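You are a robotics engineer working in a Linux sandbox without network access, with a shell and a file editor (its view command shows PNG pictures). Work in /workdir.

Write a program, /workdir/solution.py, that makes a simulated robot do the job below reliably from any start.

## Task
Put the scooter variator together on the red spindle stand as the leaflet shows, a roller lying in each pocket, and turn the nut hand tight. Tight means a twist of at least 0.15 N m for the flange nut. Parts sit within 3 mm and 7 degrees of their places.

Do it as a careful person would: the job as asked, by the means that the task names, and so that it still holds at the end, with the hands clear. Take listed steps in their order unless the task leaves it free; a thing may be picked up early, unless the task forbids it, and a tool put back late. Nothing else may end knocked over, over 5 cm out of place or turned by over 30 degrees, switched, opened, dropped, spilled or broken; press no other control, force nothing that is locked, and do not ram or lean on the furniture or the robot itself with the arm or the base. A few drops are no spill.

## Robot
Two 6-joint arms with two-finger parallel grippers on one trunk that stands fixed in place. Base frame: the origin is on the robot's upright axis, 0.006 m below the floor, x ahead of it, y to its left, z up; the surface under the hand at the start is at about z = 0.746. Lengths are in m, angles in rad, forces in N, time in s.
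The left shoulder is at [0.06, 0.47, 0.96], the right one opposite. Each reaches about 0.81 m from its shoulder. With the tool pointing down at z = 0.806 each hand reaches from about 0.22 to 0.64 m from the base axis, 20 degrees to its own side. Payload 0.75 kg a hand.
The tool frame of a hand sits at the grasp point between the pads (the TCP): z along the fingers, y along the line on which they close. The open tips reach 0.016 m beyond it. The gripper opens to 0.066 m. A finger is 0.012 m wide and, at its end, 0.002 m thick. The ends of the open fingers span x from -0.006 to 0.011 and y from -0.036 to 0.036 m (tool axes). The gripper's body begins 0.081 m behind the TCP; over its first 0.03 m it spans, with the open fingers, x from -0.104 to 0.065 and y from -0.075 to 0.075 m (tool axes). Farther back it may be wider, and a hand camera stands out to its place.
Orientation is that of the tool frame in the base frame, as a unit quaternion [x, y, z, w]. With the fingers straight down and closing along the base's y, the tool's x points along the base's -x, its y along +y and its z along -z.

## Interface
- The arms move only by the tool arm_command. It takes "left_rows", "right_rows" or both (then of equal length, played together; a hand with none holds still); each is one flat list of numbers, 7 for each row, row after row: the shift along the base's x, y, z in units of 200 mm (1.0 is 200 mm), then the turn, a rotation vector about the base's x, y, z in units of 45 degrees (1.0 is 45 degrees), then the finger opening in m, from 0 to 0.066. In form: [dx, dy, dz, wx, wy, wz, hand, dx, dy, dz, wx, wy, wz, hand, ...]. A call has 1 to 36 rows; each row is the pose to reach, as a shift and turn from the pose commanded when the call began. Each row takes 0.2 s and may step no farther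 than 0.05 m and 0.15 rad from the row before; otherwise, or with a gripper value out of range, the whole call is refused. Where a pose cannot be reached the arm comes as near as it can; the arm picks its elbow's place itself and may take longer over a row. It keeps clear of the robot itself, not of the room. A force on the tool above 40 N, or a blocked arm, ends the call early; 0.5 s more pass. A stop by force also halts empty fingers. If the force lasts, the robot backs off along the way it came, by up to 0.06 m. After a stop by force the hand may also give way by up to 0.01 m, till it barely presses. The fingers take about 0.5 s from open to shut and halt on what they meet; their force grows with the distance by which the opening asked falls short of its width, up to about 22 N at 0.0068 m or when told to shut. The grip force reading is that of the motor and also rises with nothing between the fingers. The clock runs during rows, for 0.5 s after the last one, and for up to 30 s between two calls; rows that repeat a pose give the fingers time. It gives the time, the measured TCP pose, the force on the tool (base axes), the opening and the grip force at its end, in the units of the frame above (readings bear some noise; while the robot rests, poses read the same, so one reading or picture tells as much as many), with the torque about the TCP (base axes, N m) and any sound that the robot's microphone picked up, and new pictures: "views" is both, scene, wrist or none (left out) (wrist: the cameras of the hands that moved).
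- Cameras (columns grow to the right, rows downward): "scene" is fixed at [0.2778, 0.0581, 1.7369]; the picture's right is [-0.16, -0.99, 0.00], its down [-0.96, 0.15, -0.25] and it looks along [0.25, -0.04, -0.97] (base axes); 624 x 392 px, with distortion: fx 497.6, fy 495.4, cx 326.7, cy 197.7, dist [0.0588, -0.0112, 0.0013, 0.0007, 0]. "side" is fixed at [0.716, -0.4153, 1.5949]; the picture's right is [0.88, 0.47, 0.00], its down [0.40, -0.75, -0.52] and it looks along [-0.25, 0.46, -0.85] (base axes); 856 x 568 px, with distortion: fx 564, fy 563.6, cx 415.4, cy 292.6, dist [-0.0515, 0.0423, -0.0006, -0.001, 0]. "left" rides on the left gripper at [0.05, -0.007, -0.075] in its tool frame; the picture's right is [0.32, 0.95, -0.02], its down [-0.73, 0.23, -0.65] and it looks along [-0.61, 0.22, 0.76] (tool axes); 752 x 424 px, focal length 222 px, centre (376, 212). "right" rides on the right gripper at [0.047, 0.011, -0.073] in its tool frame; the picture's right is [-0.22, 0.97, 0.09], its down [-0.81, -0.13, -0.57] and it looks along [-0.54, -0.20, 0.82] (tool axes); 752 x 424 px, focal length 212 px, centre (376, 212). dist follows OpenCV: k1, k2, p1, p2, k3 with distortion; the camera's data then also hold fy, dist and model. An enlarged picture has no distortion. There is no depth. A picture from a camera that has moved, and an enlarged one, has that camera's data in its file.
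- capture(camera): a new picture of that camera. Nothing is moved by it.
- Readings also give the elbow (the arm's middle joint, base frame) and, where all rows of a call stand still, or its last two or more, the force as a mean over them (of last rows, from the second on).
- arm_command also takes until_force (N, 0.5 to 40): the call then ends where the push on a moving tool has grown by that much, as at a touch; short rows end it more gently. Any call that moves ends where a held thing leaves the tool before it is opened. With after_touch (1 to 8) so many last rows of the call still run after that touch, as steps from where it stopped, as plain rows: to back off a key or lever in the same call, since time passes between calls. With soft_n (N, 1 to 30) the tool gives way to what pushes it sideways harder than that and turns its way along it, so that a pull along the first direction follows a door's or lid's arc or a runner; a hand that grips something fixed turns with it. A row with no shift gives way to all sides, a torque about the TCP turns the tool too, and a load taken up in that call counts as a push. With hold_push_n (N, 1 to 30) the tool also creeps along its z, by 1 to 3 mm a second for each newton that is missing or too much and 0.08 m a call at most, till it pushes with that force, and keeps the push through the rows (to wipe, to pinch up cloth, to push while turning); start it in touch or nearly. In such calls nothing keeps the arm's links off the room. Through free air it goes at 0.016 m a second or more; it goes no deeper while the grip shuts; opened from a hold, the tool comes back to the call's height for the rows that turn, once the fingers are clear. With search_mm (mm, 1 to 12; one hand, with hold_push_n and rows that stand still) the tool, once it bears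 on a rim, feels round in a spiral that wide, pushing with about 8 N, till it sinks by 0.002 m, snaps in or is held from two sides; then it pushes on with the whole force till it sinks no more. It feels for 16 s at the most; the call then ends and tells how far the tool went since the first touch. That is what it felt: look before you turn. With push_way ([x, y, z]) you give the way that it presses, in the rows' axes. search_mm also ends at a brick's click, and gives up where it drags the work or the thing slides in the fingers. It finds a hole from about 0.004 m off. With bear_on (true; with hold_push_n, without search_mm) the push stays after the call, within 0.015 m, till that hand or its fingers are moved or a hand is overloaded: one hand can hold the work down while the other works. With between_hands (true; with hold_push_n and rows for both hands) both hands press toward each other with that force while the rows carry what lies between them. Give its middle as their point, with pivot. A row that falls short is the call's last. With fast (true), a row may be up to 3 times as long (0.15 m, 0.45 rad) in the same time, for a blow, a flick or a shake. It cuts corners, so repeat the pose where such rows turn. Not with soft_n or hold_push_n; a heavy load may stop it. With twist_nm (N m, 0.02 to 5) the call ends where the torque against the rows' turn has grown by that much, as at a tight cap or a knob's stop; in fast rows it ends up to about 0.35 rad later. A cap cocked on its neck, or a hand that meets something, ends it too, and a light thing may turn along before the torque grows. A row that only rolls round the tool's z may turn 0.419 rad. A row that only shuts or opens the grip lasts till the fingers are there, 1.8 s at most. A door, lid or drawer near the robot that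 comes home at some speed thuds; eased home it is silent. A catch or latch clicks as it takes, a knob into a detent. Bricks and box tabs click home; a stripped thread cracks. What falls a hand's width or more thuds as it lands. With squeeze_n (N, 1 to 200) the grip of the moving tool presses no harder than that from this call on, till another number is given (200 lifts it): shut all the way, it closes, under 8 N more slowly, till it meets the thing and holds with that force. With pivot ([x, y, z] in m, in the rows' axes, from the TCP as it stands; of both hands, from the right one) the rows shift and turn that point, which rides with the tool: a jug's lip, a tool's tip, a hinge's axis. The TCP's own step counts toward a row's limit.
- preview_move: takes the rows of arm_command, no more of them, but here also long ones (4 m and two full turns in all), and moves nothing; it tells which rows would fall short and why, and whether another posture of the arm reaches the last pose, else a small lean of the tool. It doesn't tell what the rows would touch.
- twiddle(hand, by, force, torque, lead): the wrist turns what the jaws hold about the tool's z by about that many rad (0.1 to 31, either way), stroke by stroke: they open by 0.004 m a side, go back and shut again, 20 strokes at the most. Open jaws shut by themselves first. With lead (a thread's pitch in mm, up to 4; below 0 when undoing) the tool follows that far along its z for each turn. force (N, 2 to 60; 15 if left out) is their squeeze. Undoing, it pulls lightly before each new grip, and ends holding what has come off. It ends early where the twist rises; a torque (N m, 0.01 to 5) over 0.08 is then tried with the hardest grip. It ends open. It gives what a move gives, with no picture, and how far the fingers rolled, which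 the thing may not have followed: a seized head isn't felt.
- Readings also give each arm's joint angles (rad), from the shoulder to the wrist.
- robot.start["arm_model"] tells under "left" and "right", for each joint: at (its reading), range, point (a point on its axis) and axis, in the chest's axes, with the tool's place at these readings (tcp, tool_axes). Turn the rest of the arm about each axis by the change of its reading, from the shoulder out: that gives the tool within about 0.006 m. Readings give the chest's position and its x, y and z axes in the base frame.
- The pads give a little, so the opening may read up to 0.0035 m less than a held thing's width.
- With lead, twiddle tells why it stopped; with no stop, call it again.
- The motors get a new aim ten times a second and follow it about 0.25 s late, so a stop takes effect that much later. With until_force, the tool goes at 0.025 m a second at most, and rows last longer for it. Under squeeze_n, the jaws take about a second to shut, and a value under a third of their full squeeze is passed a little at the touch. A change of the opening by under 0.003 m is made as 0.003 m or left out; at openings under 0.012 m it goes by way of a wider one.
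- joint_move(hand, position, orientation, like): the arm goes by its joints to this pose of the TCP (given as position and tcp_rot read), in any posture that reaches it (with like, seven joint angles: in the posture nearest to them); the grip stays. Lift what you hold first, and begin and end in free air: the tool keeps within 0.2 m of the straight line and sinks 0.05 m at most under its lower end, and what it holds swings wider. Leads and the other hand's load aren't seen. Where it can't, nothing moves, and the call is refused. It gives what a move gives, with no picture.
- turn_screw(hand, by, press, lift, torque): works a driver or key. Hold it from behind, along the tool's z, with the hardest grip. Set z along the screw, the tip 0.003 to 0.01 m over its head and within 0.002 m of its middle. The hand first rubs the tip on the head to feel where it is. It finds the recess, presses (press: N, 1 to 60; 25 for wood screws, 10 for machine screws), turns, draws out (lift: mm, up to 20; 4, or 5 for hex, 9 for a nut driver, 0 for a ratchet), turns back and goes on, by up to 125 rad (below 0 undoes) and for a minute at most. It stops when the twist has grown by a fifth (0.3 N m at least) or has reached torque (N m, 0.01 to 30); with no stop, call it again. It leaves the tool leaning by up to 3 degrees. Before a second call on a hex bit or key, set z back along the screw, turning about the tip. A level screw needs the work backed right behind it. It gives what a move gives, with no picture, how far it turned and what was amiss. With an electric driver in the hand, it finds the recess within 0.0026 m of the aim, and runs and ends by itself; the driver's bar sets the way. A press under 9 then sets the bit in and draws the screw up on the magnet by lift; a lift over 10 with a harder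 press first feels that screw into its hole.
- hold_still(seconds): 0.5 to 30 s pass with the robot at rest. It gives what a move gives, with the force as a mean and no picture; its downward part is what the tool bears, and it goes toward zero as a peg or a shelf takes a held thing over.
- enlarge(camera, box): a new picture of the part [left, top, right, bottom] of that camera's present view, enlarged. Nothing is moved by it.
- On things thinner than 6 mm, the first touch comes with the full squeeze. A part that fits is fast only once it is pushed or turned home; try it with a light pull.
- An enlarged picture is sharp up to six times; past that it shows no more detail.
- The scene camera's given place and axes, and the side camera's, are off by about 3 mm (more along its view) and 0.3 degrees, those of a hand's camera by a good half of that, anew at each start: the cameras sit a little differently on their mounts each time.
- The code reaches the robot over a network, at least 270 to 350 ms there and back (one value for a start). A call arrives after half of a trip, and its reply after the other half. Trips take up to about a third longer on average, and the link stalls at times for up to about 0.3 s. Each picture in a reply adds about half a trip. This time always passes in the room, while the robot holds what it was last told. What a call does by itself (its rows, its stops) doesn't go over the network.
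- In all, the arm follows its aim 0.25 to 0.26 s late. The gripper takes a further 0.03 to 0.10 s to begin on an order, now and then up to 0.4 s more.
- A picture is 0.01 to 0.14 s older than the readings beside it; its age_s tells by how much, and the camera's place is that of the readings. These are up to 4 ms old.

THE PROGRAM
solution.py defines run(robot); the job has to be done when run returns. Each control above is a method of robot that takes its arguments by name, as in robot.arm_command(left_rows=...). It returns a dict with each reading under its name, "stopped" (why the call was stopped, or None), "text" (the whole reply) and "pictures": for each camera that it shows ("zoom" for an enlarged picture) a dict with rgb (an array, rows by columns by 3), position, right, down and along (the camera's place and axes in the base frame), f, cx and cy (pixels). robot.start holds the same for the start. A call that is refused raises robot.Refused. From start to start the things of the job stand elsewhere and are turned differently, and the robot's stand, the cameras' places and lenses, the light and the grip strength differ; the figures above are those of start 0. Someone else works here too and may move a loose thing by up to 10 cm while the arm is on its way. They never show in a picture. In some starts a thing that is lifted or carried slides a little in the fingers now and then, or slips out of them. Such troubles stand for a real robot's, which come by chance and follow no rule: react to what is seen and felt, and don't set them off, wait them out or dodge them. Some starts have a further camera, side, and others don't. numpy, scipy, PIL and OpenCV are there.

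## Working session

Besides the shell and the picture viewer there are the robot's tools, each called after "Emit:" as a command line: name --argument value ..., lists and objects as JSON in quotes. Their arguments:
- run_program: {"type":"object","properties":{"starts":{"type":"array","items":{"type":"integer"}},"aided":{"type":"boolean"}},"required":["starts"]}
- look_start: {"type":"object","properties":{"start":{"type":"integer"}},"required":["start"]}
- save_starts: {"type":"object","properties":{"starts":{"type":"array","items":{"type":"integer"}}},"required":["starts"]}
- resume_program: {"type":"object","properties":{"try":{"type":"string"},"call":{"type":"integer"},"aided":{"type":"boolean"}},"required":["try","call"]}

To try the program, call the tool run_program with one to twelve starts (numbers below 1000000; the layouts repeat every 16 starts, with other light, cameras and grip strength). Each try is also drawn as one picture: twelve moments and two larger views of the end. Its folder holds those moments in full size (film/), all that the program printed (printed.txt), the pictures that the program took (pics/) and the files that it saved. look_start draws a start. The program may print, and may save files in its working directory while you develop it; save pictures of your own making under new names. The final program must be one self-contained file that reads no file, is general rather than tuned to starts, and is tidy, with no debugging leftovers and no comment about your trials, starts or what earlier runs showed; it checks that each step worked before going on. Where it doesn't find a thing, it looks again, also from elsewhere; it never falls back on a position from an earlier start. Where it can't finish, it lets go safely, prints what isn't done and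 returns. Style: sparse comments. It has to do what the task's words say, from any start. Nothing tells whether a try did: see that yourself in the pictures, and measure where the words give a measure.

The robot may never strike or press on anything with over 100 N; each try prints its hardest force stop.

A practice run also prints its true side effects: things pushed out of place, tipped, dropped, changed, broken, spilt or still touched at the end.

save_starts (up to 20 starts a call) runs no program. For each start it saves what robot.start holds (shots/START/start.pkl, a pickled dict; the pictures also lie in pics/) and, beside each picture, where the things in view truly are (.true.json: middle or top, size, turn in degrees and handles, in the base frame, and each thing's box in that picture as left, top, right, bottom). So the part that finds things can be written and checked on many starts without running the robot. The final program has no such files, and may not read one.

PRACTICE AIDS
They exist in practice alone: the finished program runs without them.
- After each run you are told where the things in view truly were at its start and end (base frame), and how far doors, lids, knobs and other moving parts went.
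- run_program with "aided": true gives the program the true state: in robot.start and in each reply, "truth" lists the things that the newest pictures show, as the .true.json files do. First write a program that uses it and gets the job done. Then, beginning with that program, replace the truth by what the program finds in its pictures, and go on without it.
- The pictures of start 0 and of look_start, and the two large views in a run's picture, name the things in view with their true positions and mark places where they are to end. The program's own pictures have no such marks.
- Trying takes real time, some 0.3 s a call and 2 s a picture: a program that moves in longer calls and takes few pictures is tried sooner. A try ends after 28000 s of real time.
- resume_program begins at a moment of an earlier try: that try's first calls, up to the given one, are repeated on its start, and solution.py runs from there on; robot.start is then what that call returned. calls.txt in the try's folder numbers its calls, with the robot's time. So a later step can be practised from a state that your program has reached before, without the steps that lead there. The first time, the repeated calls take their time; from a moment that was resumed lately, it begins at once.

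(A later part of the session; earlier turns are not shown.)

```bash
cd /workdir && sed -n 1,300p src/h_bench.py
```

```text
# ---------------------------------------------------------------- the bench

WORK_PLACE = np.array([0.32, 0.0])   # both hands reach the spindle from straight above here
PLINTH = np.array([(x, y, z) for x, z in product((0.11, 0.15, 0.185, 0.207), (0.765, 0.795, 0.825, 0.85))
                   for y in np.arange(-0.5, 0.5, 0.012) if x > 0.2 or z > 0.84])   # the robot's own base, with a margin
LIKELY, SURE = 0.95, 1.2   # qualities of a fit


def cheapest(options, surcharge, name, least=8.0):
    """The option (cost, ...) whose cost is least with a surcharge that is only worked out where it matters."""
    best = None
    for cost, *option in sorted(options, key=lambda option: option[0]):
        if cost >= least:
            break
        cost += surcharge(*option)
        if cost < least:
            best, least = option, cost
    if best is None:
        raise Trouble(f'the arm cannot get at the {name}')
    trace('cheapest', name, least)
    return best


class Part:
    def __init__(self, kind, T, quality=SURE, seat=None):
        self.kind, self.T, self.quality, self.seat = kind, T, quality, seat
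        self.hold = None


class Bench:
    """What is known of the stand and the parts, and the ways to look at them."""

    def __init__(self, robot):
        self.robot = robot
        self.arms = [Arm(robot, 'left'), Arm(robot, 'right')]
        self.arm, self.witness = self.arms[0], None
        self.rescale(NOMINAL_SCALE)
        self.stand, self.spin, self.table = None, 0.0, 0.746
        self.sightings, self.stand_places, self.calibrated, self.misfit = [], [], [], 0.0
        self.loose, self.fitted, self.tour, self.hunches = [], [], [], []
        self.tight, self.attempt = False, 0

    def rescale(self, scale):
        self.scale, self.k, self.shapes = scale, scale * MM, part_shapes(scale)

    @property
    def axle(self):
        """The stand's frame, turned with the sheave."""
        return pose(rot(EZ * self.spin), self.stand[:3, 3])

    def on_stand(self, kind):
        return [part for part in self.fitted if part.kind == kind]

    def middle(self, part):
        return apply(part.T, self.shapes[part.kind].centre)

    def lying_about(self, kind):
        return [part for part in self.loose if part.kind == kind]

    def undone(self):
        return [kind for kind, count in COUNTS.items() if len(self.on_stand(kind)) < count]

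    def missing(self, kind):
        return sum(part.kind == kind and part.quality >= SURE for part in self.loose + self.fitted) < COUNTS[kind]

    # ------------------------------------------------------------ getting about

    def park(self, arm):
        self.travel(arm, pose(attitude(-arm.sign * 70 * DEG), [0.2, arm.sign * 0.33, 1.0]))

    def switch(self, arm):
        if arm is not self.arm:
            self.park(self.arm)
            self.arm = arm
        return arm

    def arm_for(self, point):
        """Gives the turn to the arm that gets at a point more easily."""
        if abs(point[1]) < 0.07 and apart(point, self.arm.chain.shoulder) < 0.58:
            return self.arm
        return self.switch(min(self.arms, key=lambda arm: apart(point, arm.chain.shoulder)))

    def travel(self, arm, T, height=0.16, step=0.026):
        def raised(A):
            return arm.within_reach(shifted(A, EZ * max(0, self.table + height - A[2, 3])), 0.012)

        if arm.T[2, 3] < self.table + height - 0.01:
            arm.line(raised(arm.T), 0.7 * step)
        if arm.adrift:
            arm.sync()
        arm.swing(raised(T), step)
        if norm(gap(arm.T, T)[:3]) > 0.01:
            arm.line(T, 0.6 * step)

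    def facing(self, arm, point, distance, turn=0.0, tilt=0.0):
        while tilt < 65 * DEG:
            R = attitude(arm.bearing(point), tilt) @ rot(EZ * turn)
            T = pose(R, point - R @ (TIP + EZ * distance))
            if arm.slack(T) > 0.025:
                return T
            tilt += 3 * DEG
        raise Trouble('a place to look at is out of reach')

    def overlook(self, arm, point, radius):
        """A picture of a spot from well above, with the fingers out of the way."""
        for tilt in np.arange(0, 65, 3) * DEG:
            R = attitude(arm.bearing(point), tilt)
            T = pose(R, point - R @ (arm.mount[:3, 3] + 0.32 * rot(-EY * 13 * DEG) @ EZ))
            if arm.slack(T) > 0.03:
                break
        arm.order = WIDE
        self.travel(arm, arm.within_reach(T))
        return arm.look(point, radius)

    # ------------------------------------------------------------ the stand

    def assembly(self, veil=None):
        """The stand with its parts; a large part that may or may not be on it is named as the veil."""
        foot = self.shapes['spindle' if self.on_stand('sheave') else 'stand']
        veils = [(self.shapes[veil], spun(0, LEVEL[veil] * self.k))] if veil in LARGE else []
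        return Group([(foot, np.eye(4))] + [(self.shapes[p.kind], p.seat) for p in self.fitted if p.kind != 'roller'], veils)

    def past_stand(self, view):
        """The same view, for things that the stand may hide in part."""
        view.blockers = view.blockers + [(self.assembly(), self.axle)]
        return view

    def note_stand(self, T):
        self.spin, self.witness = heading(T[:3, 0]), self.arm
        self.stand = pose(self.stand[:3, :3] if self.on_stand('sheave') else rot(EZ * self.spin), T[:3, 3])
        for part in self.fitted:
            part.T = self.axle @ part.seat

    def find_stand(self, arm, veil=None):
        near = [] if self.stand is None else [self.stand[:2, 3]]
        for x, y in near + [(0.5, 0), (0.38, 0), (0.6, 0), (0.5, 0.15), (0.5, -0.15), (0.28, 0)]:
            wide = self.overlook(arm, np.array([x, y, self.table]), 1)
            for point in red_patches(wide, self.table + 0.015)[:3]:
                view = arm.look(point + 0.015 * EZ, 0.1)
                guesses = [pose(rot(EZ * a * DEG), wide.on_level(wide.project(point), point[2] + z) - 0.015 * EZ)
                           for a in range(0, 120 if self.on_stand('sheave') else 90, 5) for z in (-0.024, 0, 0.024)]
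                fit = locate(view, self.assembly(veil), guesses, 0.04, stiffness(0.03, 5 * DEG), 8)
                if fit.score > 0.55 and fit.count > 100:
                    self.note_stand(fit.T)
                    self.stand_places.append(self.stand)
                    return
        raise Trouble('the stand is nowhere to be seen')

    def sight_stand(self, arm, distance, turn=0.0, tilt=0.0):
        """Adds a sighting of the bare stand to the calibration."""
        for _ in range(3):
            centre = apply(self.stand, (0, 0, 0.03))
            arm.order = WIDE
            self.travel(arm, self.facing(arm, centre, distance, turn, tilt))
            first = not any(seen[0] is arm for seen in self.sightings)
            view = arm.look(centre, 0.1 if first else 0.085)
            guesses = [self.stand @ spun(a * DEG, z) for a in range(-12, 13, 4) for z in (-0.01, 0, 0.01)]
            fit = locate(view, self.shapes['stand'], guesses, 0.06 if first else 0.03, stiffness(0.03, 5 * DEG))
            if fit.score > 0.55:
                seen = inv(view.T) @ fit.T
                seen[:3, 3] /= self.scale
                self.sightings.append([arm, arm.q, seen, len(self.stand_places) - 1])
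                if not self.calibrate():
                    self.stand_places.append(pose(rot(EZ * heading(fit.T[:3, 0])), fit.T[:3, 3]))
                    self.sightings[-1][3] += 1
                    self.calibrate()
                return
            self.find_stand(arm)
        raise Trouble('the stand does not show clearly')

    def calibrate(self):
        """Fits the joints' offsets, the parts' scale and the stand's places to the sightings; tells if they agree."""
        def take(x):
            for arm, own in zip(self.arms, x[2:30].reshape(2, 14)):
                arm.offsets, arm.shift = own[:6] * [0.7, 0.7, 0.7, 2.5, 2.5, 4] * DEG, own[6:9] * 5 * MM
                arm.bend = moved(np.eye(4), np.r_[own[9:12] * 1.2 * MM, own[12:] * 0.4 * DEG, 0])
            places = [moved(T, np.r_[own[:2] * 0.1, self.table + 0.05 * x[1] - T[2, 3], 0, 0, own[2]])
                      for T, own in zip(self.stand_places, x[30:].reshape(-1, 3))]
            return NOMINAL_SCALE + 0.025 * x[0], places

        def misses(x):
            scale, places = take(x)
            gaps = [gap(places[i], arm.pose_at(q) @ arm.mount @ pose(seen[:3, :3], seen[:3, 3] * scale))
                    for arm, q, seen, i in self.sightings]
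            return np.r_[np.ravel(gaps / np.repeat([0.5 * MM, 0.2 * DEG], 3)), x]

        result = least_squares(misses, np.zeros(30 + 3 * len(self.stand_places)), method='lm', xtol=1e-3, ftol=1e-3)
        scale, places = take(result.x)
        trace('cal', 2 * result.cost, scale, places[-1][:3, 3] * 1e3)
        self.rescale(scale)
        self.note_stand(places[-1])
        self.table = self.stand[2, 3]
        before, self.misfit = self.misfit, 2 * result.cost
        return self.misfit < before + 25

    def check_stand(self, arm, *blockers, veil=None, doubt=4 * MM):
        """Looks at the stand from where the hand is; what shows of it corrects its place."""
        view, model = arm.look(apply(self.stand, (0, 0, 0.055)), 0.07), self.assembly(veil)
        view.blockers += blockers
        if blockers and len(view.shown(model, self.axle)[0]) < 100:
            return view
        guesses = [self.axle @ spun(a * DEG) for a in (-6, 0, 6)]
        fit = locate(view, model, guesses, 4 * doubt, stiffness(doubt, [1.3 * doubt, 1.3 * doubt, 20 * doubt]), 3)
        if fit.score < 0.45:
            raise Trouble('the stand is not where it was')
        self.note_stand(fit.T)
        return view

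    def notch_turn(self, view, seat):
        """How far the plate's notch is turned from a piece's seat, going by where the plate's colour shows."""
        grid = np.mgrid[34.5:43.1:0.5, -13:13.1:0.25, :1].reshape(3, -1).T + EZ * (LEVEL['plate'] + 2.5)
        points = apply(self.axle @ pose(seat[:3, :3]), grid * self.k)
        seen = view.inside(view.project(points)) & view.clear(points)
        yellow, shifts = view.colours(points[seen]) @ [0, 1, -1], np.linspace(-6, 6, 49)
        gold = yellow > 0.6 * np.percentile(np.r_[yellow, 0], 70)
        agreement = (gold == (np.abs(grid[seen, 1] - shifts[:, None]) > 6.44)).sum(1) - 0.1 * np.abs(shifts)
        trace('notch', shifts[agreement.argmax()], agreement.max() / max(1, seen.sum()), seen.sum())
        return shifts[agreement.argmax()] / 40 if agreement.max() > 0.7 * seen.sum() else 0.0

    def visit_stand(self, arm, veil=None):
        for attempt in range(3):
            if attempt:
                self.find_stand(arm, veil)
            arm.order = WIDE
            self.travel(arm, self.facing(arm, apply(self.stand, (0, 0, 96 * self.k)), 0.052), 0.145)
            with suppress(Trouble):
                return self.check_stand(arm, veil=veil, doubt=(4 + 2 * attempt) * MM)
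        raise Trouble('the stand does not show clearly')

    def fetch_stand(self):
        """Pulls the stand to the work place."""
        def look():
            return self.visit_stand(arm) if self.calibrated[1:] else self.sight_stand(arm, 0.105)

        for attempt in range(8):
            if apart(self.stand[:3, 3], WORK_PLACE) < (0.015 if attempt else 0.025):
                return
            arm = self.arm_for(self.stand[:3, 3])
            if not any(seen[0] is arm for seen in self.sightings):
                self.sight_stand(arm, 0.17)
            before, goal = self.stand[:3, 3], self.next_stop(arm, WORK_PLACE)
            look()
            if apart(before, self.stand[:3, 3]) < 0.015:
                self.drag(arm, goal)
                look()
        raise Trouble('the stand does not come within reach')

    def next_stop(self, arm, goal):
        """Where to pull the stand on its way to a goal so that it keeps to the bare mat."""
        here = self.stand[:2, 3]
        if apart(here, goal) < 0.05:
            return goal
        view = self.past_stand(self.overlook(arm, np.r_[(here + goal) / 2, self.table], 0.2))
        grid = np.mgrid[-40:41, -40:41, :1].reshape(3, -1).T * 0.005 + np.r_[(here + goal) / 2, self.table + 0.003]
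        grid = grid[view.inside(view.project(grid)) & view.clear(grid) & (np.abs(apply(inv(self.stand), grid)).max(1) > 0.068)]
        colours = view.colours(grid)
        taken = grid[(colours[:, 1] < 1.15 * colours[:, 0]) & (redness(colours) < 0.11), :2]

        def scraping(stop):
            way = np.vstack([np.linspace(here, stop, 12), np.linspace(stop, goal, 12)])
            out = np.abs((taken[:, None] - way) @ self.stand[:2, :2]).max(2).min(1)
            return (np.maximum(0, 0.072 - out) ** 2).sum()

        aside = toward(heading(goal - here) + 90 * DEG)[:2]
        stops = [(0.0, goal)] + [(0.001 + 0.02 * abs(d), here + (goal - here) * share + aside * d)
                                 for share in (0, 0.3, 0.6) for d in np.arange(-8, 9, 2) * 0.01 if d]
        trace('scraping', scraping(goal), min(scraping(stop) + cost for cost, stop in stops))
        return min(stops, key=lambda stop: stop[0] + scraping(stop[1]))[1]

    def drag(self, arm, goal):
        """Pulls the stand by its spindle, with a finger behind it as nearly as the arm's reach allows."""
        point = apply(self.stand, (0, 0, (90 if self.on_stand('plate') else 69 if self.fitted else 38) * self.k))
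        way = np.r_[goal[:2] - point[:2], 0]
        options = []
        for yaw in arm.bearing(point) + np.arange(-90, 91, 5) * DEG:
            for tilt in np.arange(0, 49, 3) * DEG:
                R, skew = attitude(yaw, tilt), abs(toward(yaw) @ unit(way))
                past = toward(yaw) * 0.014 * np.sin(tilt)
                options.append((skew + 0.5 * tilt + 3 * max(0, tilt - 33 * DEG), pose(R, point + past - R @ TIP), skew))
        T, skew = cheapest(options, lambda T, _: 0 if arm.reaches(T) and arm.reaches(shifted(T, way)) else np.inf, 'stand')
        trace('drag', skew, angle_between(T[:3, 2], -EZ) / DEG, way * 1e3)
        arm.order = 0.045
        self.travel(arm, shifted(T, -T[:3, 2] * 0.09))
        arm.line(shifted(T, -T[:3, 2] * 0.02))
        arm.line(T, 0.005)
        arm.settle(T, 1.5 * MM, 2 * MM, 2 * DEG, 5)
        arm.jaws(0)
        start = arm.T
        if arm.opening > 0.008:
            self.haul(arm, way * min(1, 0.02 / max(skew, 0.01) / norm(way)))
        self.note_stand(shifted(self.axle, np.r_[gap(start, arm.T)[:2], 0]))
        self.stand_places.append(self.stand)
        arm.jaws(WIDE)
        arm.line(shifted(arm.T, -arm.T[:3, 2] * 0.09))

    def haul(self, arm, way):
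        start, along, pull = arm.T, unit(way), unit(way) * 5
        for _ in range(30):
```

```bash
cd /workdir && cat build.py; cat exp/t_bias.py; cat exp/t_pieces.py; ls runs | tail -20
```

```text
import sys,glob,base64,zlib,re
# build.py final | dev [state.pkl] [extra]
s=''.join(open(f).read() for f in sorted(glob.glob('/workdir/src/*.py')))
if sys.argv[1]=='final':s=re.sub(r'(?m)^ *trace\(.*\n','',s)
else:
    s+=''.join(open('/workdir/exp/%s.py'%f).read() for f in['dbg']+[a for a in sys.argv[2:] if '/' not in a])
    for a in sys.argv[2:]:
        if '/' in a:
            f=sorted(glob.glob(a))[-1];c=int(f.split('state_')[1][:4]);print(f,c)
            s+='\nCALL=%d\nSTATE=%r\n'%(c,base64.b64encode(zlib.compress(open(f,'rb').read())).decode())
compile(s,'s','exec');open('/workdir/solution.py','w').write(s)
def rest(job):
    part=job.find('piece');arm=job.arm_for(job.middle(part));job.visit_stand(arm);job.target=part;job.take(arm,part)
    for seat in job.seats('piece'):
        part.seat=seat
        job.carry(arm,part,job.poised(part,31));out=[]
        for turn in (0,0,4,0,-4,0,0,-6,6,0):
            job.insert(arm,part,19.3,11)
            if turn:
                job.spin+=turn*DEG;arm.settle(job.poised(part,12),.5*MM,1.8*MM)
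            trace('TURN',turn);n=open('trace.txt').read().count(' entry 8 ')
            try:job.insert(arm,part,8,0);out.append(open('trace.txt').read().count(' entry 8 ')-n)
            except Trouble:out.append('F')
            arm.line(job.poised(part,31),.004)
        print(round(heading((job.axle@seat)[:3,0])/DEG),out)
def rest(job):
    for n in range(len(job.fitted),12):job.persist(partial(job.build,n+1),job.recover,5)
    print(len(job.fitted))
023_start3002
023_start4005
023_start5003
023_start6007
024_start143
025_start144
025_start145
025_start146
025_start147
025_start148
025_start149
025_start150
025_start151
025_start152
025_start153
025_start158
025_start159
026_start153
027_start153
028_start153
```

```bash
cd /workdir && sed -i 's/\.sum(1) - 0.1 \* np.abs(shifts)/.sum(1) - 10 * np.abs(shifts)/' src/h_bench.py && grep -n "agreement = " src/h_bench.py && python3 build.py dev t_bias 'runs/025_start153/state_*_9.pkl' && cat runs/028_start153/printed.txt | tail -5; cat runs/027_start153/printed.txt | tail -5; cat runs/026_start153/printed.txt | tail -5
```

```text
218:        agreement = (gold == (np.abs(grid[seen, 1] - shifts[:, None]) > 6.44)).sum(1) - 10 * np.abs(shifts)
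runs/025_start153/state_0576_9.pkl 576
95 [1, 3, 3, 2, 2, 1, 1, 3, 'F', 'F']
-152 [3, 1, 3, 1, 2, 1, 1, 2, 'F', 1]
-10 [1, 1, 2, 1, 1, 1, 1, 1, 'F', 2]
calls 1613 sim 2332 real 2580 cpu 62 0 setbacks
109 {0: '..XX..', 2: '..XX..'}
-128 {0: '.X....', 2: 'XX....'}
-3 {0: '.....X', 2: '.....X'}
calls 1237 sim 1914 real 1282 cpu 40 0 setbacks
12
calls 706 sim 1275 real 203 cpu 19 1 setbacks
```

Emit:
resume_program --try "025_start153" --call 576

```text
start 153: the program ran to its end; ended at 1832 s after 617 calls; force stops 0; side effects: cv slide1 is still touched; picture: runs/029_start153/film.png
truly, at the start (base frame, m): spindle stand middle [0.539, 0.053, 0.797], turned 157.0 degrees; drive boss middle [0.655, 0.166, 0.776], turned 28.0 degrees; sliding sheave middle [0.515, 0.377, 0.782], turned -107.0 degrees; blue roller middle [0.463, -0.063, 0.768], turned -104.0 degrees; blue roller middle [0.449, -0.119, 0.768], turned -104.0 degrees; blue roller middle [0.506, -0.088, 0.768], turned 78.0 degrees; blue roller middle [0.496, -0.131, 0.768], turned -104.0 degrees; blue roller middle [0.557, -0.086, 0.768], turned -104.0 degrees; blue roller middle [0.543, -0.143, 0.768], turned -104.0 degrees; ramp plate middle [0.674, 0.326, 0.766], turned -143.0 degrees; slide piece middle [0.562, -0.241, 0.767], turned -19.0 degrees; slide piece middle [0.479, -0.198, 0.767], turned -77.0 degrees; slide piece middle [0.522, -0.266, 0.757], turned -36.0 degrees; spacer middle [0.478, 0.247, 0.763], turned -22.0 degrees; flange nut middle [0.529, 0.193, 0.764], turned 161.0 degrees; roller board middle [0.493, -0.141, 0.755], turned -104.0 degrees
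truly, at the end (base frame, m): spindle stand middle [0.299, -0.012, 0.797], turned 162.0 degrees; sliding sheave middle [0.299, -0.011, 0.798], turned -158.0 degrees; ramp plate middle [0.299, -0.012, 0.814], turned -158.0 degrees; slide piece middle [0.565, -0.243, 0.767], turned -17.0 degrees; slide piece middle [0.338, -0.017, 0.839], turned -9.0 degrees; slide piece middle [0.522, -0.266, 0.757], turned -36.0 degrees; spacer middle [0.478, 0.247, 0.763], turned -22.0 degrees; flange nut middle [0.529, 0.193, 0.764], turned 161.0 degrees; roller board middle [0.492, -0.146, 0.755], turned -102.0 degrees; sheave board middle [0.575, 0.278, 0.754], turned -101.0 degrees
106 [1, 2, 1, 1, 1, 1, 1, 1, 1, 1]
-132 [1, 1, 1, 1, 1, 1, 1, 1, 1, 1]
-9 [1, 1, 2, 1, 1, 1, 1, 1, 1, 1]
calls 1193 sim 1832 real 1439 cpu 38 0 setbacks
```

```bash
cd /workdir && cp -r src /tmp/src_29 && python3 build.py final && python3 exp/lint.py; wc solution.py; awk 'length>125{print FILENAME": "FNR": "length}' solution.py; grep -n "trace\|open(\|pickle\|print(" solution.py; sed -n 1,330p solution.py
```

```text
undefined set()
attrs set()
unused {'_', 'run'}
 1916 11747 92614 solution.py
solution.py: 880: 126
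solution.py: 1235: 127
solution.py: 1299: 129
solution.py: 1301: 126
solution.py: 1412: 128
solution.py: 1730: 130
1912:        print('The variator is together and its nut is tight.')
1914:        print(f'Stopped, because {reason}. Not done: {", ".join(job.undone())}.')
"""Builds the scooter variator on its stand, guided by edge models fitted to the cameras' pictures."""
from contextlib import suppress
from functools import partial
from itertools import product

import cv2
import numpy as np
from scipy.optimize import least_squares
from scipy.spatial import ConvexHull
from scipy.spatial.distance import cdist
from scipy.spatial.transform import Rotation

MM = 1e-3
DEG = np.pi / 180
EX, EY, EZ = np.eye(3)


# ---------------------------------------------------------------- geometry

def unit(v):
    return v / np.maximum(np.linalg.norm(v, axis=-1, keepdims=True), 1e-12)


def norm(v):
    return float(np.linalg.norm(v))


def rot(v):
    return cv2.Rodrigues(np.array(v, float))[0]


def rotvec(R):
    return Rotation.from_matrix(R).as_rotvec()


def pose(R=None, p=(0, 0, 0)):
    T = np.eye(4)
    if R is not None:
        T[:3, :3] = R
    T[:3, 3] = p
    return T


def inv(T):
    return pose(T[:3, :3].T, -T[:3, :3].T @ T[:3, 3])


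def apply(T, X):
    return np.asarray(X) @ T[:3, :3].T + T[:3, 3]


def shifted(T, d):
    return pose(T[:3, :3], T[:3, 3] + d)


def moved(T, step):
    return pose(rot(step[3:6]) @ T[:3, :3], T[:3, 3] + step[:3])


def gap(A, B):
    """The step (shift, turn) that takes pose A to pose B."""
    return np.r_[B[:3, 3] - A[:3, 3], rotvec(B[:3, :3] @ A[:3, :3].T)]


def spun(angle, z=0.0):
    return pose(rot(EZ * angle), EZ * z)


def angle_between(a, b):
    return float(np.arctan2(norm(np.cross(a, b)), np.dot(a, b)))


def turn_onto(a, b):
    return rot(unit(np.cross(a, b)) * angle_between(a, b))


def apart(a, b):
    """The distance of two points as seen from above."""
    return norm(a[:2] - b[:2])


def heading(v):
    return float(np.arctan2(v[1], v[0]))


def toward(angle):
    return np.array([np.cos(angle), np.sin(angle), 0.0])


def wrap(a, period=2 * np.pi):
    return (a + period / 2) % period - period / 2


# ---------------------------------------------------------------- edge models

class Shape:
    """A rigid thing as sampled edges and as bodies that hide edges. Built in mm, kept in m."""

    def __init__(self, scale, spacing):
        self.k, self.spacing = scale * MM, spacing
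        self.points, self.tangents = np.zeros((0, 3)), np.zeros((0, 3))
        self.lathes, self.limbs, self.hulls = [], [], []

    def add(self, points, tangents):
        self.points = np.vstack([self.points, points * self.k])
        self.tangents = np.vstack([self.tangents, tangents])
        self.centre = (self.points.min(0) + self.points.max(0)) / 2
        self.radius = float(np.linalg.norm(self.points - self.centre, axis=1).max())

    def line(self, corners, R=np.eye(3)):
        corners = np.array(corners, float) @ R.T
        for a, b in zip(corners, corners[1:]):
            n = max(1, round(norm(b - a) / self.spacing))
            self.add(a + np.outer((np.arange(n) + 0.5) / n, b - a), np.tile(unit(b - a), (n, 1)))

    def circle(self, r, z, keep=None):
        a = np.linspace(0, 2 * np.pi, max(36, round(2 * np.pi * r / self.spacing)), endpoint=False)
        points = np.c_[r * np.cos(a), r * np.sin(a), np.full(len(a), z)]
        kept = keep(points) if keep else slice(None)
        self.add(points[kept], np.c_[-np.sin(a), np.cos(a), 0 * a][kept])

    def lathe(self, profile, smooth=(), keep=None):
        """A body turned from a counter-clockwise (r, z) outline; corners listed in smooth show no edge."""
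        p = np.array(profile, float)
        side = unit(np.roll(p, -1, 0) - p)
        inward = np.c_[-side[:, 1], side[:, 0]]
        core = p + 0.1 * unit(inward + np.roll(inward, 1, 0))
        self.lathes.append((np.c_[core, np.roll(core, -1, 0)], keep))
        for i, ((r, z), (r1, z1)) in enumerate(zip(p, np.roll(p, -1, 0))):
            if r > 0 and i not in smooth:
                self.circle(r, z, keep)
            if r == r1 and z1 - z > 4:
                n = max(3, round((z1 - z) / min(self.spacing, 2)))
                self.limbs += [(r * self.k, (z + (z1 - z) * (j + 0.5) / n) * self.k) for j in range(n)]

    def solid(self, corners, R=np.eye(3), grow=-0.1):
        planes = np.unique(ConvexHull(np.array(corners, float) @ R.T).equations.round(7), axis=0)
        self.hulls.append(planes - [0, 0, 0, grow])

    def box(self, xs, ys, zs, R=np.eye(3), grow=-0.1):
        self.solid([(x, y, z) for x in xs for y in ys for z in zs], R, grow)

    def hides(self, X, eye):
        """Which of the points X this shape hides from the eye (both in its own frame)."""
        X, D = X / self.k, (eye - X) / self.k
        hidden = np.zeros(len(X), bool)
        with np.errstate(all='ignore'):
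            for planes in self.hulls:
                height, rate = X @ planes[:, :3].T + planes[:, 3], D @ planes[:, :3].T
                t = -height / rate
                first = np.where(rate < 0, t, 0).max(1)
                hidden |= np.maximum(first, 0) < np.minimum(np.where(rate >= 0, t, 1).min(1), 1)
            xx, xd, dd = [(a[:, :2] * b[:, :2]).sum(1)[:, None] for a, b in ((X, X), (X, D), (D, D))]
            for cones, keep in self.lathes:
                r0, z0, r1, z1 = cones.T
                dz = np.where(np.abs(z1 - z0) < 0.01, 0.01, z1 - z0)
                u0, u1 = (X[:, 2:] - z0) / dz, D[:, 2:] / dz
                m0, m1 = r0 + (r1 - r0) * u0, (r1 - r0) * u1
                a, b, c = dd - m1 * m1, xd - m0 * m1, xx - m0 * m0
                root = np.sqrt(b * b - a * c)
                for t in ((-b - root) / a, (-b + root) / a):
                    u = u0 + u1 * t
                    i, j = np.nonzero((t > 0) & (t < 1) & (u >= 0) & (u <= 1))
                    hidden[i[keep(X[i] + D[i] * t[i, j, None])] if keep else i] = True
        return hidden

    def edges(self, eye):
        """Points and tangents of the edges and outlines that show from the eye (own frame)."""
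        X, D = self.points, self.tangents
        away = np.hypot(eye[0], eye[1])
        limbs = np.array([limb for limb in self.limbs if 1.1 * limb[0] < away])
        if len(limbs):
            r, z = limbs.T
            for sign in (-1, 1):
                a = heading(eye) + sign * np.arccos(r / away)
                X = np.vstack([X, np.c_[r * np.cos(a), r * np.sin(a), z]])
                D = np.vstack([D, np.tile(EZ, (len(r), 1))])
        shown = ~self.hides(X, eye) & (np.abs((unit(eye - X) * D).sum(1)) < 0.97)
        return X[shown], D[shown]

    def distance(self, X):
        """A lower bound of how far the points keep from this shape's solids."""
        return min((X / self.k @ planes[:, :3].T + planes[:, 3]).max(1).min() for planes in self.hulls) * self.k


class Group:
    """Several shapes, each with its pose, seen as one. Veils hide edges but show none."""

    def __init__(self, members, veils=()):
        self.members, self.veils = members, list(veils)
        shape, T = members[0]
        self.centre, self.radius = apply(T, shape.centre), shape.radius

    def hides(self, X, eye, but=None):
        hidden = np.zeros(len(X), bool)
        for i, (shape, T) in enumerate(self.members + self.veils):
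            if i != but:
                hidden[~hidden] = shape.hides(apply(inv(T), X[~hidden]), apply(inv(T), eye))
        return hidden

    def edges(self, eye):
        found = []
        for i, (shape, T) in enumerate(self.members):
            X, D = shape.edges(apply(inv(T), eye))
            X, D = apply(T, X), D @ T[:3, :3].T
            shown = ~self.hides(X, eye, i)
            found.append((X[shown], D[shown]))
        return tuple(map(np.vstack, zip(*found)))


# ---------------------------------------------------------------- the parts (drawing sizes, mm)

NOMINAL_SCALE = 0.96
MIRROR = np.diag([1.0, -1, 1])


def spindle_shape(scale):
    s = Shape(scale, 3)
    s.lathe([(0, 17.3), (18, 17.3), (18, 25), (7, 25), (7, 79.8), (5.9, 80.3), (5.9, 94.1), (5, 96), (0, 96)],
            smooth=(5,))
    return s


def stand_shape(scale):
    s = spindle_shape(scale)
    s.box((-62.5, 62.5), (-62.5, 62.5), (4.4, 15.8))
    for k in range(4):
        for z in (4.4, 15.8):
            s.line([(62.5, -58, z), (62.5, 58, z)], rot(EZ * k * 90 * DEG))
    return s


def bush_shape(scale, outer, inner, height, outer_bevel, inner_bevel):
    s = Shape(scale, 1.3)
    a, b = outer_bevel, inner_bevel
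    s.lathe([(inner + b, 0), (outer - a, 0), (outer, a), (outer, height - a), (outer - a, height),
             (inner + b, height), (inner, height - b), (inner, b)])
    return s


def sheave_shape(scale):
    """One of its ribs stands on the x axis."""
    s = Shape(scale, 2.5)
    s.lathe([(12.1, 0), (16.2, 0), (54, 10.1), (54, 13.2), (50.9, 13.2), (50.9, 34), (47.3, 34), (47.3, 13),
             (16.2, 13), (16.21, 32), (12.1, 32)], smooth=(7, 8))
    for k in range(6):
        R = rot(EZ * (30 + 60 * k) * DEG)
        for half in (R, R @ MIRROR):
            for y in (7.43, 10.57):
                s.line([(20, y, 25), (44, y, 25)], half)
            s.box((15, 46), (7.43, 10.57), (11, 25), half)
        s.line([(46.9, -6, 27), (46.9, 6, 27)], R)
    s.spacing = 1.5
    for k in range(3):
        R = rot(EZ * 120 * k * DEG)
        for y in (-1.55, 1.55):
            s.line([(38.95, y, 24), (38.95, y, 46), (47.9, y, 46), (47.9, y, 34)], R)
        s.box((38.95, 47.9), (-1.55, 1.55), (11, 46), R)
    return s


def roller_shape(scale):
    s = Shape(scale, 1.0)
    s.lathe([(2.15, -7), (6.8, -7), (8.4, -7), (9, -6.4), (9, 6.4), (8.4, 7), (6.8, 7), (2.15, 7)])
    return s


def plate_shape(scale):
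    """One of its notches lies on the x axis."""
    def beside_notch(P):
        a, r = wrap(np.arctan2(P[:, 1], P[:, 0]), 120 * DEG), np.hypot(P[:, 0], P[:, 1])
        return (np.abs(r * np.sin(a)) > 6.55) | (r * np.cos(a) < 33.75)

    s = Shape(scale, 1.8)
    s.lathe([(7.08, 0), (44.5, 0), (44.5, 2.5), (13, 2.5), (13, 15.5), (12.5, 16), (7.08, 16)], keep=beside_notch)
    for k in range(3):
        for z in (0, 2.5):
            s.line([(44, -6.44, z), (33.85, -6.44, z), (33.85, 6.44, z), (44, 6.44, z)], rot(EZ * 120 * k * DEG))
    return s


def piece_shape(scale):
    """Its slot opens along x."""
    s = Shape(scale, 0.8)
    for half in (np.eye(3), MIRROR):
        s.line([(-6, 0, 16), (-6, 9.5, 16), (5, 9.5, 16), (5, 1.8, 16), (-1.95, 1.8, 16), (-1.95, 0, 16)], half)
        for x in (-6, 5):
            s.line([(x, 9.5, 16), (x, 9.5, 8), (x, 6, 8), (x, 6, 1)], half)
        s.line([(-6, 9.5, 8), (5, 9.5, 8)], half)
        s.line([(5, 1.8, 16), (5, 1.8, 1)], half)
        s.line([(-5, 0, 0), (-5, 5, 0), (4, 5, 0), (4, 2.8, 0)], half)
        s.box((-6, 5), (1.8, 9.5), (8, 16), half)
        s.box((-6, 5), (1.8, 6), (1, 16), half)
    s.box((-6, -1.95), (-6, 6), (1, 16))
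    return s


def nut_shape(scale):
    """One of its flats faces along x."""
    s = Shape(scale, 1.0)
    s.lathe([(6.32, 0), (12.5, 0), (12.5, 1.45), (9.3, 1.45), (9.2, 11.5), (6.32, 11.5)], smooth=(3, 4))
    for k in range(6):
        R = rot(EZ * 60 * k * DEG)
        s.line([(9.53, -5.5, 11.5), (9.53, 5.5, 11.5), (9.53, 5.5, 1.5), (9.53, -5.5, 1.5)], R)
        s.box((6.6, 9.53), (-5.5, 5.5), (0, 11.5), R)
    return s


def part_shapes(scale):
    return {'stand': stand_shape(scale), 'spindle': spindle_shape(scale),
            'boss': bush_shape(scale, 12, 7.15, 35, 1, 1), 'sheave': sheave_shape(scale),
            'roller': roller_shape(scale), 'plate': plate_shape(scale), 'piece': piece_shape(scale),
            'spacer': bush_shape(scale, 13, 7.11, 9, 0.42, 0.82), 'nut': nut_shape(scale)}


COUNTS = {'boss': 1, 'sheave': 1, 'roller': 6, 'plate': 1, 'piece': 3, 'spacer': 1, 'nut': 1}   # in the leaflet's order
LARGE = ('sheave', 'plate')
ROUND = ('boss', 'roller', 'spacer')
# Height of each seat on the stand, and the heights above it at which the part has to enter something.
LEVEL = {'boss': 25, 'sheave': 25, 'roller': 47, 'plate': 57.7, 'piece': 52.2, 'spacer': 73.7, 'nut': 82.7}
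ENTRIES = {'boss': [71], 'sheave': [71, 35], 'roller': [12], 'plate': [38.3, 22.3], 'piece': [19.3, 8],
           'spacer': [22.3, 6.3], 'nut': [13.3]}
# Where the fingertips pinch a part, how wide it is there and how far (degrees) the fingers may lean as it goes in.
PINCH = {'boss': (0, 0, 27), 'sheave': (0, 0, 27), 'roller': (0, 0, 0), 'plate': (0, 0, 10), 'piece': (-0.5, 0, 11.5),
         'spacer': (0, 0, 5), 'nut': (0, 0, 6)}
WIDTH = {'boss': 24, 'sheave': 32.4, 'roller': 14, 'plate': 26, 'piece': 19, 'spacer': 26, 'nut': 19}
LEAN = {'boss': 42, 'sheave': 20, 'roller': 20, 'plate': 38, 'piece': 15, 'spacer': 30, 'nut': 3}
# The part's own directions that can point up at rest, the one for fitting first, and its distinct turns about that.
RESTS = {'boss': [EZ, EX], 'sheave': [EZ], 'roller': [EX, EZ], 'plate': [EZ], 'spacer': [EZ, EX],
         'piece': [EZ, EX, -EX, EY, -EY, -EZ], 'nut': [EZ, unit(np.array([1, 0, -0.28])), -EZ]}
```

```bash
cd /workdir && awk 'length>120{print FILENAME": "FNR": "length": "$0}' src/*.py | grep -v "trace("
```

```text
src/d_vision.py: 234: 123:         T = moved(T, np.linalg.solve(J.T @ (J * weight[:, None]) + prior, J.T @ (weight * offset) + prior @ gap(T, about)))
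src/g_survey.py: 19: 126:                 found.append((abs(np.log(m['m00'] / 120 ** 2)), np.r_[np.array([m['m10'], m['m01']]) / m['m00'] * MM, level]))
src/g_survey.py: 45: 122:     small = cv2.resize(view.tensor * strength / (strength ** 2 + 4), None, fx=0.25, fy=0.25, interpolation=cv2.INTER_AREA)
src/g_survey.py: 48: 125:     y, x = np.nonzero((busy == cv2.dilate(busy, np.ones((5, 5), np.uint8))) & (busy > np.percentile(busy, 30) + 0.08 / size))
src/g_survey.py: 101: 124:         return locate(view, shape, list(map(resting, turns)), reach, stiffness(0.006, [give, give, 10 * DEG]), 6, plausible)
src/h_bench.py: 123: 125:         return Group([(foot, np.eye(4))] + [(self.shapes[p.kind], p.seat) for p in self.fitted if p.kind != 'roller'], veils)
src/h_bench.py: 257: 127:         grid = grid[view.inside(view.project(grid)) & view.clear(grid) & (np.abs(apply(inv(self.stand), grid)).max(1) > 0.068)]
src/h_bench.py: 282: 123:         T, skew = cheapest(options, lambda T, _: 0 if arm.reaches(T) and arm.reaches(shifted(T, way)) else np.inf, 'stand')
src/h_bench.py: 323: 129:         for bearings, distances in (((-8, 17, 42, 64), (0.23, 0.35, 0.47, 0.59, 0.71)), ((5, 30, 54), (0.29, 0.41, 0.53, 0.65))):
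src/h_bench.py: 325: 126:             self.tour += sorted(points + [self.stand[:3, 3]], key=lambda p: apart(p, near) + 0.15 * (p[1] * near[1] < -0.005))
src/h_bench.py: 378: 123:             if part.quality < (0.55 if close else 0.75) or any(view.apart(self.middle(part), c) < 0.003 for c in enlarged):
src/h_bench.py: 414: 123:         return max(self.lying_about(kind), key=lambda p: min(p.quality, SURE) - 0.1 * apart(p.T[:3, 3], self.stand[:3, 3]))
src/h_bench.py: 437: 128:             self.travel(arm, self.facing(arm, centre + 0.4 * shape.radius * toward(arm.bearing(centre) - turn), distance, turn))
src/i_job.py: 21: 123:             return [(sign * axis, width, axis is EY) for axis, width in ((EY, 19), (EX, 11), (EZ, 16)) for sign in (1, -1)]
src/i_job.py: 50: 123:         ups = [rot(EZ * a * DEG) @ up for up in RESTS[kind] for a in range(0, 360, 60 if kind == 'nut' and up[0] else 360)]
src/i_job.py: 196: 122:         """Lowers the tool to a pose, aiming by up to push beyond it if it is held up. Returns the height that remains."""
src/i_job.py: 216: 123:         """Lines the held part up just above an entry and lowers it through. A retry aims against the way the tool slid."""
src/i_job.py: 224: 130:             view = self.check_stand(arm, (self.shapes[part.kind], arm.T @ part.hold), doubt=(1 if part.kind in LARGE else 3) * MM)
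```

```bash
cd /workdir && sed -n 298,540p src/h_bench.py
```

```text
    def haul(self, arm, way):
        start, along, pull = arm.T, unit(way), unit(way) * 5
        for _ in range(30):
            done = gap(start, arm.T)[:3] @ along
            if done > norm(way) - 0.004:
                break
            goal = shifted(start, along * min(done + 0.025, norm(way)))
            q = arm.joints_for(goal, arm.q)
            give = arm.chain.jacobian(q)[:3].T @ pull / [43, 265, 227, 78, 37, 10.4]
            aim = arm.chain.fk(arm.lead(q, np.clip((q - arm.q) / 0.004, -1, 1)) + give)
            arm.command([moved(arm.aim, gap(arm.aim, aim) * j / 4) for j in range(1, 5)])
            pull = pull + gap(arm.T, goal)[:3] * [80, 80, 40]
        arm.relax()

    # ------------------------------------------------------------ the loose parts

    def tiles(self, arm, bearings, distances):
        """Points on the table, in a zigzag of rays from the arm's shoulder."""
        points = [arm.chain.shoulder + toward(-arm.sign * bearing * DEG) * distance
                  for i, bearing in enumerate(bearings) for distance in distances[::(-1) ** i]]
        return [np.r_[point[:2], self.table] for point in points if point[0] > 0.2]

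    def plan_tour(self, near):
        """Plans two rounds of the whole table from different viewpoints, beginning near a point."""
        self.tour = []
        for bearings, distances in (((-8, 17, 42, 64), (0.23, 0.35, 0.47, 0.59, 0.71)), ((5, 30, 54), (0.29, 0.41, 0.53, 0.65))):
            points = [p for arm in self.arms for p in self.tiles(arm, bearings, distances) if p[1] * arm.sign > -0.07]
            self.tour += sorted(points + [self.stand[:3, 3]], key=lambda p: apart(p, near) + 0.15 * (p[1] * near[1] < -0.005))

    def survey(self, arm, point, radius=0.095):
        view = self.past_stand(self.overlook(arm, point, radius))
        for large, size, most in ((True, 0.045, 4), (False, 0.012, 20)):
            kinds = [kind for kind in self.undone() if (kind in LARGE) == large]
            spots = [spot for spot in busy_spots(view, self.table + 0.018, size)
                     if any(apart(spot, other.chain.shoulder) < 0.82 for other in self.arms)]
            self.hunches += self.scan(arm, view, kinds, spots[:most], self.table)
        if apart(point, self.stand[:3, 3]) < 0.015 and self.missing(self.undone()[0]):
            self.search_stand(arm, self.undone()[0])

    def search_stand(self, arm, kind):
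        """Looks for a part that has fallen onto the stand."""
        view = self.past_stand(self.overlook(arm, apply(self.stand, (0, 0, 0.03)), 0.12 if kind in LARGE else 0.09))
        grid = np.mgrid[-6:7, -6:7, :1].reshape(3, -1).T * 1.4 * min(self.shapes[kind].radius, 0.035)
        on_sheave = [(58, 0.06), (38, 0.045)] if self.on_stand('sheave') and kind != 'roller' else []
        for level, extent in on_sheave + [(14, 0.085)]:
            spots = apply(self.stand, grid[np.linalg.norm(grid, axis=1) < extent] + EZ * (level + 10) * self.k)
            spots = spots if kind in LARGE else spots[view.clear(spots)]
            self.hunches += self.scan(arm, view, [kind], spots, self.table + level * self.k)

    def rivals(self, view, part):
        """The known parts that a newly seen one may be taken for."""
        centre, radius = self.middle(part), self.shapes[part.kind].radius
        return [p for p in self.loose + self.fitted if norm(self.middle(p) - centre) < 0.013
                or p.kind == part.kind and view.apart(self.middle(p), centre) < 0.85 * radius]

    def look_again(self, arm, part, close):
        """An enlargement from where the hand is, or from close by, where the hand's shade brings out a white part."""
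        lookout, centre = arm.T, self.middle(part)
        if close:
            self.travel(arm, self.facing(arm, centre, 0.085))
        view = self.past_stand(arm.look(centre, self.shapes[part.kind].radius + 0.015))
        if close:
            self.travel(arm, lookout)
        return view

    def scan(self, arm, view, kinds, spots, floor):
        """Notes the parts that show at the spots of a view and again in a second picture; returns the other hunches."""
        def likeliest(view, point):
            fits = {kind: recognise(view, kind, self.shapes[kind], point, floor, min(self.shapes[kind].radius, 0.035))
                    for kind in kinds if self.missing(kind)}
            kind = max(fits, key=lambda kind: fits[kind].quality)
            return Part(kind, fits[kind].T, fits[kind].quality)

        enlarged, hunches = [], []
        for spot in spots:
            if not any(map(self.missing, kinds)):
                break
            if any(p.quality >= SURE and apart(self.middle(p), spot) < self.shapes[p.kind].radius for p in self.loose):
                continue
            part, close = likeliest(view, spot), washed_out(view, spot) and apart(spot, arm.chain.shoulder) < 0.62
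            if part.quality < (0.55 if close else 0.75) or any(view.apart(self.middle(part), c) < 0.003 for c in enlarged):
                continue
            enlarged.append(self.middle(part))
            hunch = (part.kind, enlarged[-1], floor)
            part = likeliest(self.look_again(arm, part, close), enlarged[-1])
            if part.quality < LIKELY:
                hunches.append(hunch)
                continue
            part.quality += (SURE - LIKELY) * close
            rivals = self.rivals(view, part)
            trace('seen', part.kind, part.quality, self.middle(part) * 1e3, angle_between(part.T[:3, 2], EZ) / DEG, [(p.kind, round(p.quality, 2)) for p in rivals], close)
            if all(p in self.loose and p.quality < part.quality for p in rivals):
                self.loose = [p for p in self.loose if p not in rivals] + [part]
        return hunches

    def follow_hunch(self, kind):
        """Looks from nearer by, and from several sides, where such a part has most often seemed to lie."""
        hunches = [hunch[1:] for hunch in self.hunches if hunch[0] == kind]
        if not hunches:
            raise Defeat(f'a {kind} is nowhere to be found')
        point, floor = max(hunches, key=lambda one: sum(apart(one[0], other[0]) < 0.015 for other in hunches))
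        self.hunches = [hunch for hunch in self.hunches if hunch[0] != kind or apart(hunch[1], point) >= 0.015]
        arm = self.arm_for(point)
        for turn in (0, 70, -70):
            self.travel(arm, self.facing(arm, point, 0.16, turn * DEG))
            self.scan(arm, self.past_stand(arm.look(point, self.shapes[kind].radius + 0.035)), [kind], [point], floor)
            if self.lying_about(kind):
                return

    def find(self, kind):
        while not self.lying_about(kind):
            if self.tour:
                point = self.tour.pop(0)
                self.survey(self.arm_for(point), point)
            else:
                self.follow_hunch(kind)
        return max(self.lying_about(kind), key=lambda p: min(p.quality, SURE) - 0.1 * apart(p.T[:3, 3], self.stand[:3, 3]))

    def upended(self, arm, kind, T):
        """The same pose of a round part, taken with its upper or nearer end as its top and its y axis level."""
        centre = self.shapes[kind].centre
        up = EZ - 0.3 * toward(arm.bearing(T[:3, 3]))
        z = T[:3, 2] * np.sign(T[:3, 2] @ up)
        y = unit(np.cross(z, up if z[2] > 0.99 else EZ))
        return pose(np.c_[np.cross(y, z), y, z], apply(T, centre)) @ pose(None, -centre)

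    def note_part(self, arm, part, fit):
        if fit.score < 0.5 or fit.quality < 0.75:
            raise Trouble(f'the {part.kind} is not where it was')
        part.T = self.upended(arm, part.kind, fit.T) if part.kind in ROUND else fit.T

    def inspect(self, arm, part):
        """Sees from close by how a part lies; a doubtful one is first looked at from farther off."""
        shape, sure, turn = self.shapes[part.kind], part.quality >= SURE, (0, 0, 70, -70)[self.attempt % 4] * DEG
        for distance in (0.16, 0.085)[sure:]:
            centre = self.middle(part)
            foot = apply(part.T, shape.points)[:, 2].min()
            floor = foot - 0.006 if apart(centre, self.stand[:3, 3]) < 0.09 else self.table
            arm.order = WIDE
            self.travel(arm, self.facing(arm, centre + 0.4 * shape.radius * toward(arm.bearing(centre) - turn), distance, turn))
            view = self.past_stand(arm.look(centre, shape.radius * 0.85 + 0.018))
            anew = recognise(view, part.kind, shape, centre, floor, 0.014)
            same = locate(view, shape, [part.T], 0.008, stiffness(0.006, [DEG, DEG, 10 * DEG]))
            self.note_part(arm, part, same if sure and same.quality > 1 and same.support > 1.2 * anew.support else anew)

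    def spot(self, arm, part):
        shape, centre = self.shapes[part.kind], self.middle(part)
        view = self.past_stand(arm.look(centre, shape.radius * 0.85 + 0.008))
        guesses = [shifted(part.T, unit(view.eye - centre) * d) for d in (-0.005, 0, 0.005)]
        self.note_part(arm, part, locate(view, shape, guesses, 0.008, stiffness(0.006, 10 * DEG)))

    # ------------------------------------------------------------ the fitted parts

    def pocket(self, angle, radius, flip):
        lying = rot(EZ * flip * DEG) @ rot(-EY * 90 * DEG)
        return spun(angle * DEG, LEVEL['roller'] * self.k) @ pose(lying, EX * radius * self.k)

    def seats(self, kind):
        """The free places for such a part in the axle's frame."""
        level = LEVEL[kind] * self.k
        if kind == 'roller':
            seats = [self.pocket(a, 28, flip) for a in range(30, 360, 60) for flip in (90, -90)]
        elif kind == 'piece':
            seats = [spun(a * DEG, level) @ pose(None, EX * 40.4 * self.k) for a in (0, 120, 240)]
        else:
            return [spun(a * DEG, level) for a in range(0, 360, 120 if kind == 'plate' else 15)]
        return [seat for seat in seats if all(norm(gap(seat, p.seat)[:3]) > 0.012 for p in self.on_stand(kind))]

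    def entered(self, kind, T):
        """The seat toward which a part in that pose has already got some of the way, if any."""
        for seat in sorted(self.seats(kind), key=lambda seat: norm(gap(self.axle @ seat, T)[3:]))[:kind != 'roller']:
            miss = gap(self.axle @ seat, T)
            if norm(miss[:2]) < 0.005 and T[2, 2] > 0.9 and miss[2] < (ENTRIES[kind][0] - 2) * self.k:
                return seat
        return None

    def take_stock(self, arm, kind):
        """Sees which parts of a kind sit in their places; those that are on the stand amiss count as loose."""
        self.fitted = [part for part in self.fitted if part.kind != kind]
        self.loose = [part for part in self.loose if apart(self.middle(part), self.stand[:3, 3]) > 0.055]
        view = self.past_stand(self.visit_stand(arm, kind))
        if kind == 'roller':
            return self.check_pockets(arm, view)
        for seat in self.seats(kind)[:COUNTS[kind]]:
            self.check_seat(arm, view, kind, seat)

    def check_seat(self, arm, view, kind, seat):
        def plausible(fit):
            return colour_share(view, kind, apply(fit.T, body_points(shape))) > 0.4

        shape, home = self.shapes[kind], self.axle @ seat
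        guesses = [home @ spun(a * DEG, rise * self.k) for rise in np.arange(0, ENTRIES[kind][0], 5)
                   for a in ([0] if kind == 'piece' else SPINS[kind])]
        rough = locate(view, shape, guesses, 0.003, stiffness([MM, MM, 3 * MM], 5 * DEG), 8, plausible)
        if rough.score < 0.5:
            return
        view = self.past_stand(arm.look(apply(rough.T, shape.centre), shape.radius * 0.85 + 0.008))
        turn = wrap(heading(rough.T[:3, 0]) - heading(home[:3, 0]), 120 * DEG)
        fit = locate(view, shape, [rough.T, home @ spun(turn)], 0.002, stiffness([MM / 2, MM / 2, 3 * MM], 3 * DEG))
        turn = wrap(heading(fit.T[:3, 0]) - heading(home[:3, 0]), 120 * DEG)
        trace('RESULT', kind, fit.score, fit.closure, gap(home, fit.T)[:3] * 1e3, angle_between(fit.T[:3, 2], EZ) / DEG, turn / DEG)
        if fit.score < (0.6 if kind == 'nut' else 0.5):   # the bare thread has some of the nut's edges
            return
        leeway = (5 if kind == 'piece' else 3) * MM   # a piece is either down in its notch or stands 8 mm higher
        if (np.abs(gap(home, fit.T)[:3]).max() > leeway or angle_between(fit.T[:3, 2], EZ) > 7 * DEG
                or kind == 'plate' and abs(turn) > 2 * DEG or kind == 'nut' and not self.tight):
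            self.loose.append(Part(kind, fit.T))
            return
        if kind == 'sheave':
            self.spin += turn
        elif kind in ('plate', 'nut'):
            seat = seat @ spun(turn)
        self.fitted.append(Part(kind, self.axle @ seat, seat=seat))

    def check_pockets(self, arm, view):
        """A pocket is filled where blue shows just as a roller at its bottom would; other blue is looked into."""
        blue = full_blue(view)
        back = np.array([9 * toward(a * DEG) + z * EZ for a in range(-50, 51, 10) for z in range(-5, 6)]) * self.k
        for angle in range(30, 360, 60):
            seat = self.pocket(angle, 25.6, 90)
            trace('pocket', angle, colour_share(view, 'roller', apply(self.axle @ seat, back)))
            if colour_share(view, 'roller', apply(self.axle @ seat, back)) > 0.6:
                self.fitted.append(Part('roller', self.axle @ seat, seat=seat))
                blue &= ~silhouette(view, apply(self.axle @ seat, self.shapes['roller'].points), 1.5 * MM)
        level = self.table + 55 * self.k
        _, _, stats, centres = cv2.connectedComponentsWithStats(blue.astype(np.uint8))
        for area, uv in zip(stats[1:, cv2.CC_STAT_AREA], centres[1:]):
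            point = view.on_level(uv, level)
            if area > (4.5 * MM * view.f / view.depth(point)) ** 2 and apart(point, self.stand[:3, 3]) < 0.06:
                trace('stray', area, point * 1e3)
                self.check_stray(arm, point)

    def check_stray(self, arm, point):
        view = self.past_stand(arm.look(point, 0.03))
        fit = max((recognise(view, 'roller', self.shapes['roller'], point, self.table + level * self.k, 0.008)
                   for level in (33, 46)), key=lambda fit: fit.support)
        if fit.quality < 0.8 or any(norm(gap(fit.T, p.T)[:3]) < 0.01 for p in self.lying_about('roller')):
            return
        under = [p for p in self.on_stand('roller') if apart(fit.T[:3, 3], p.T[:3, 3]) < 0.008]
        if not any(norm(gap(fit.T, p.T)[:3]) < 0.004 for p in under):
            self.fitted = [p for p in self.fitted if p not in under]
            self.loose.append(Part('roller', fit.T))
```

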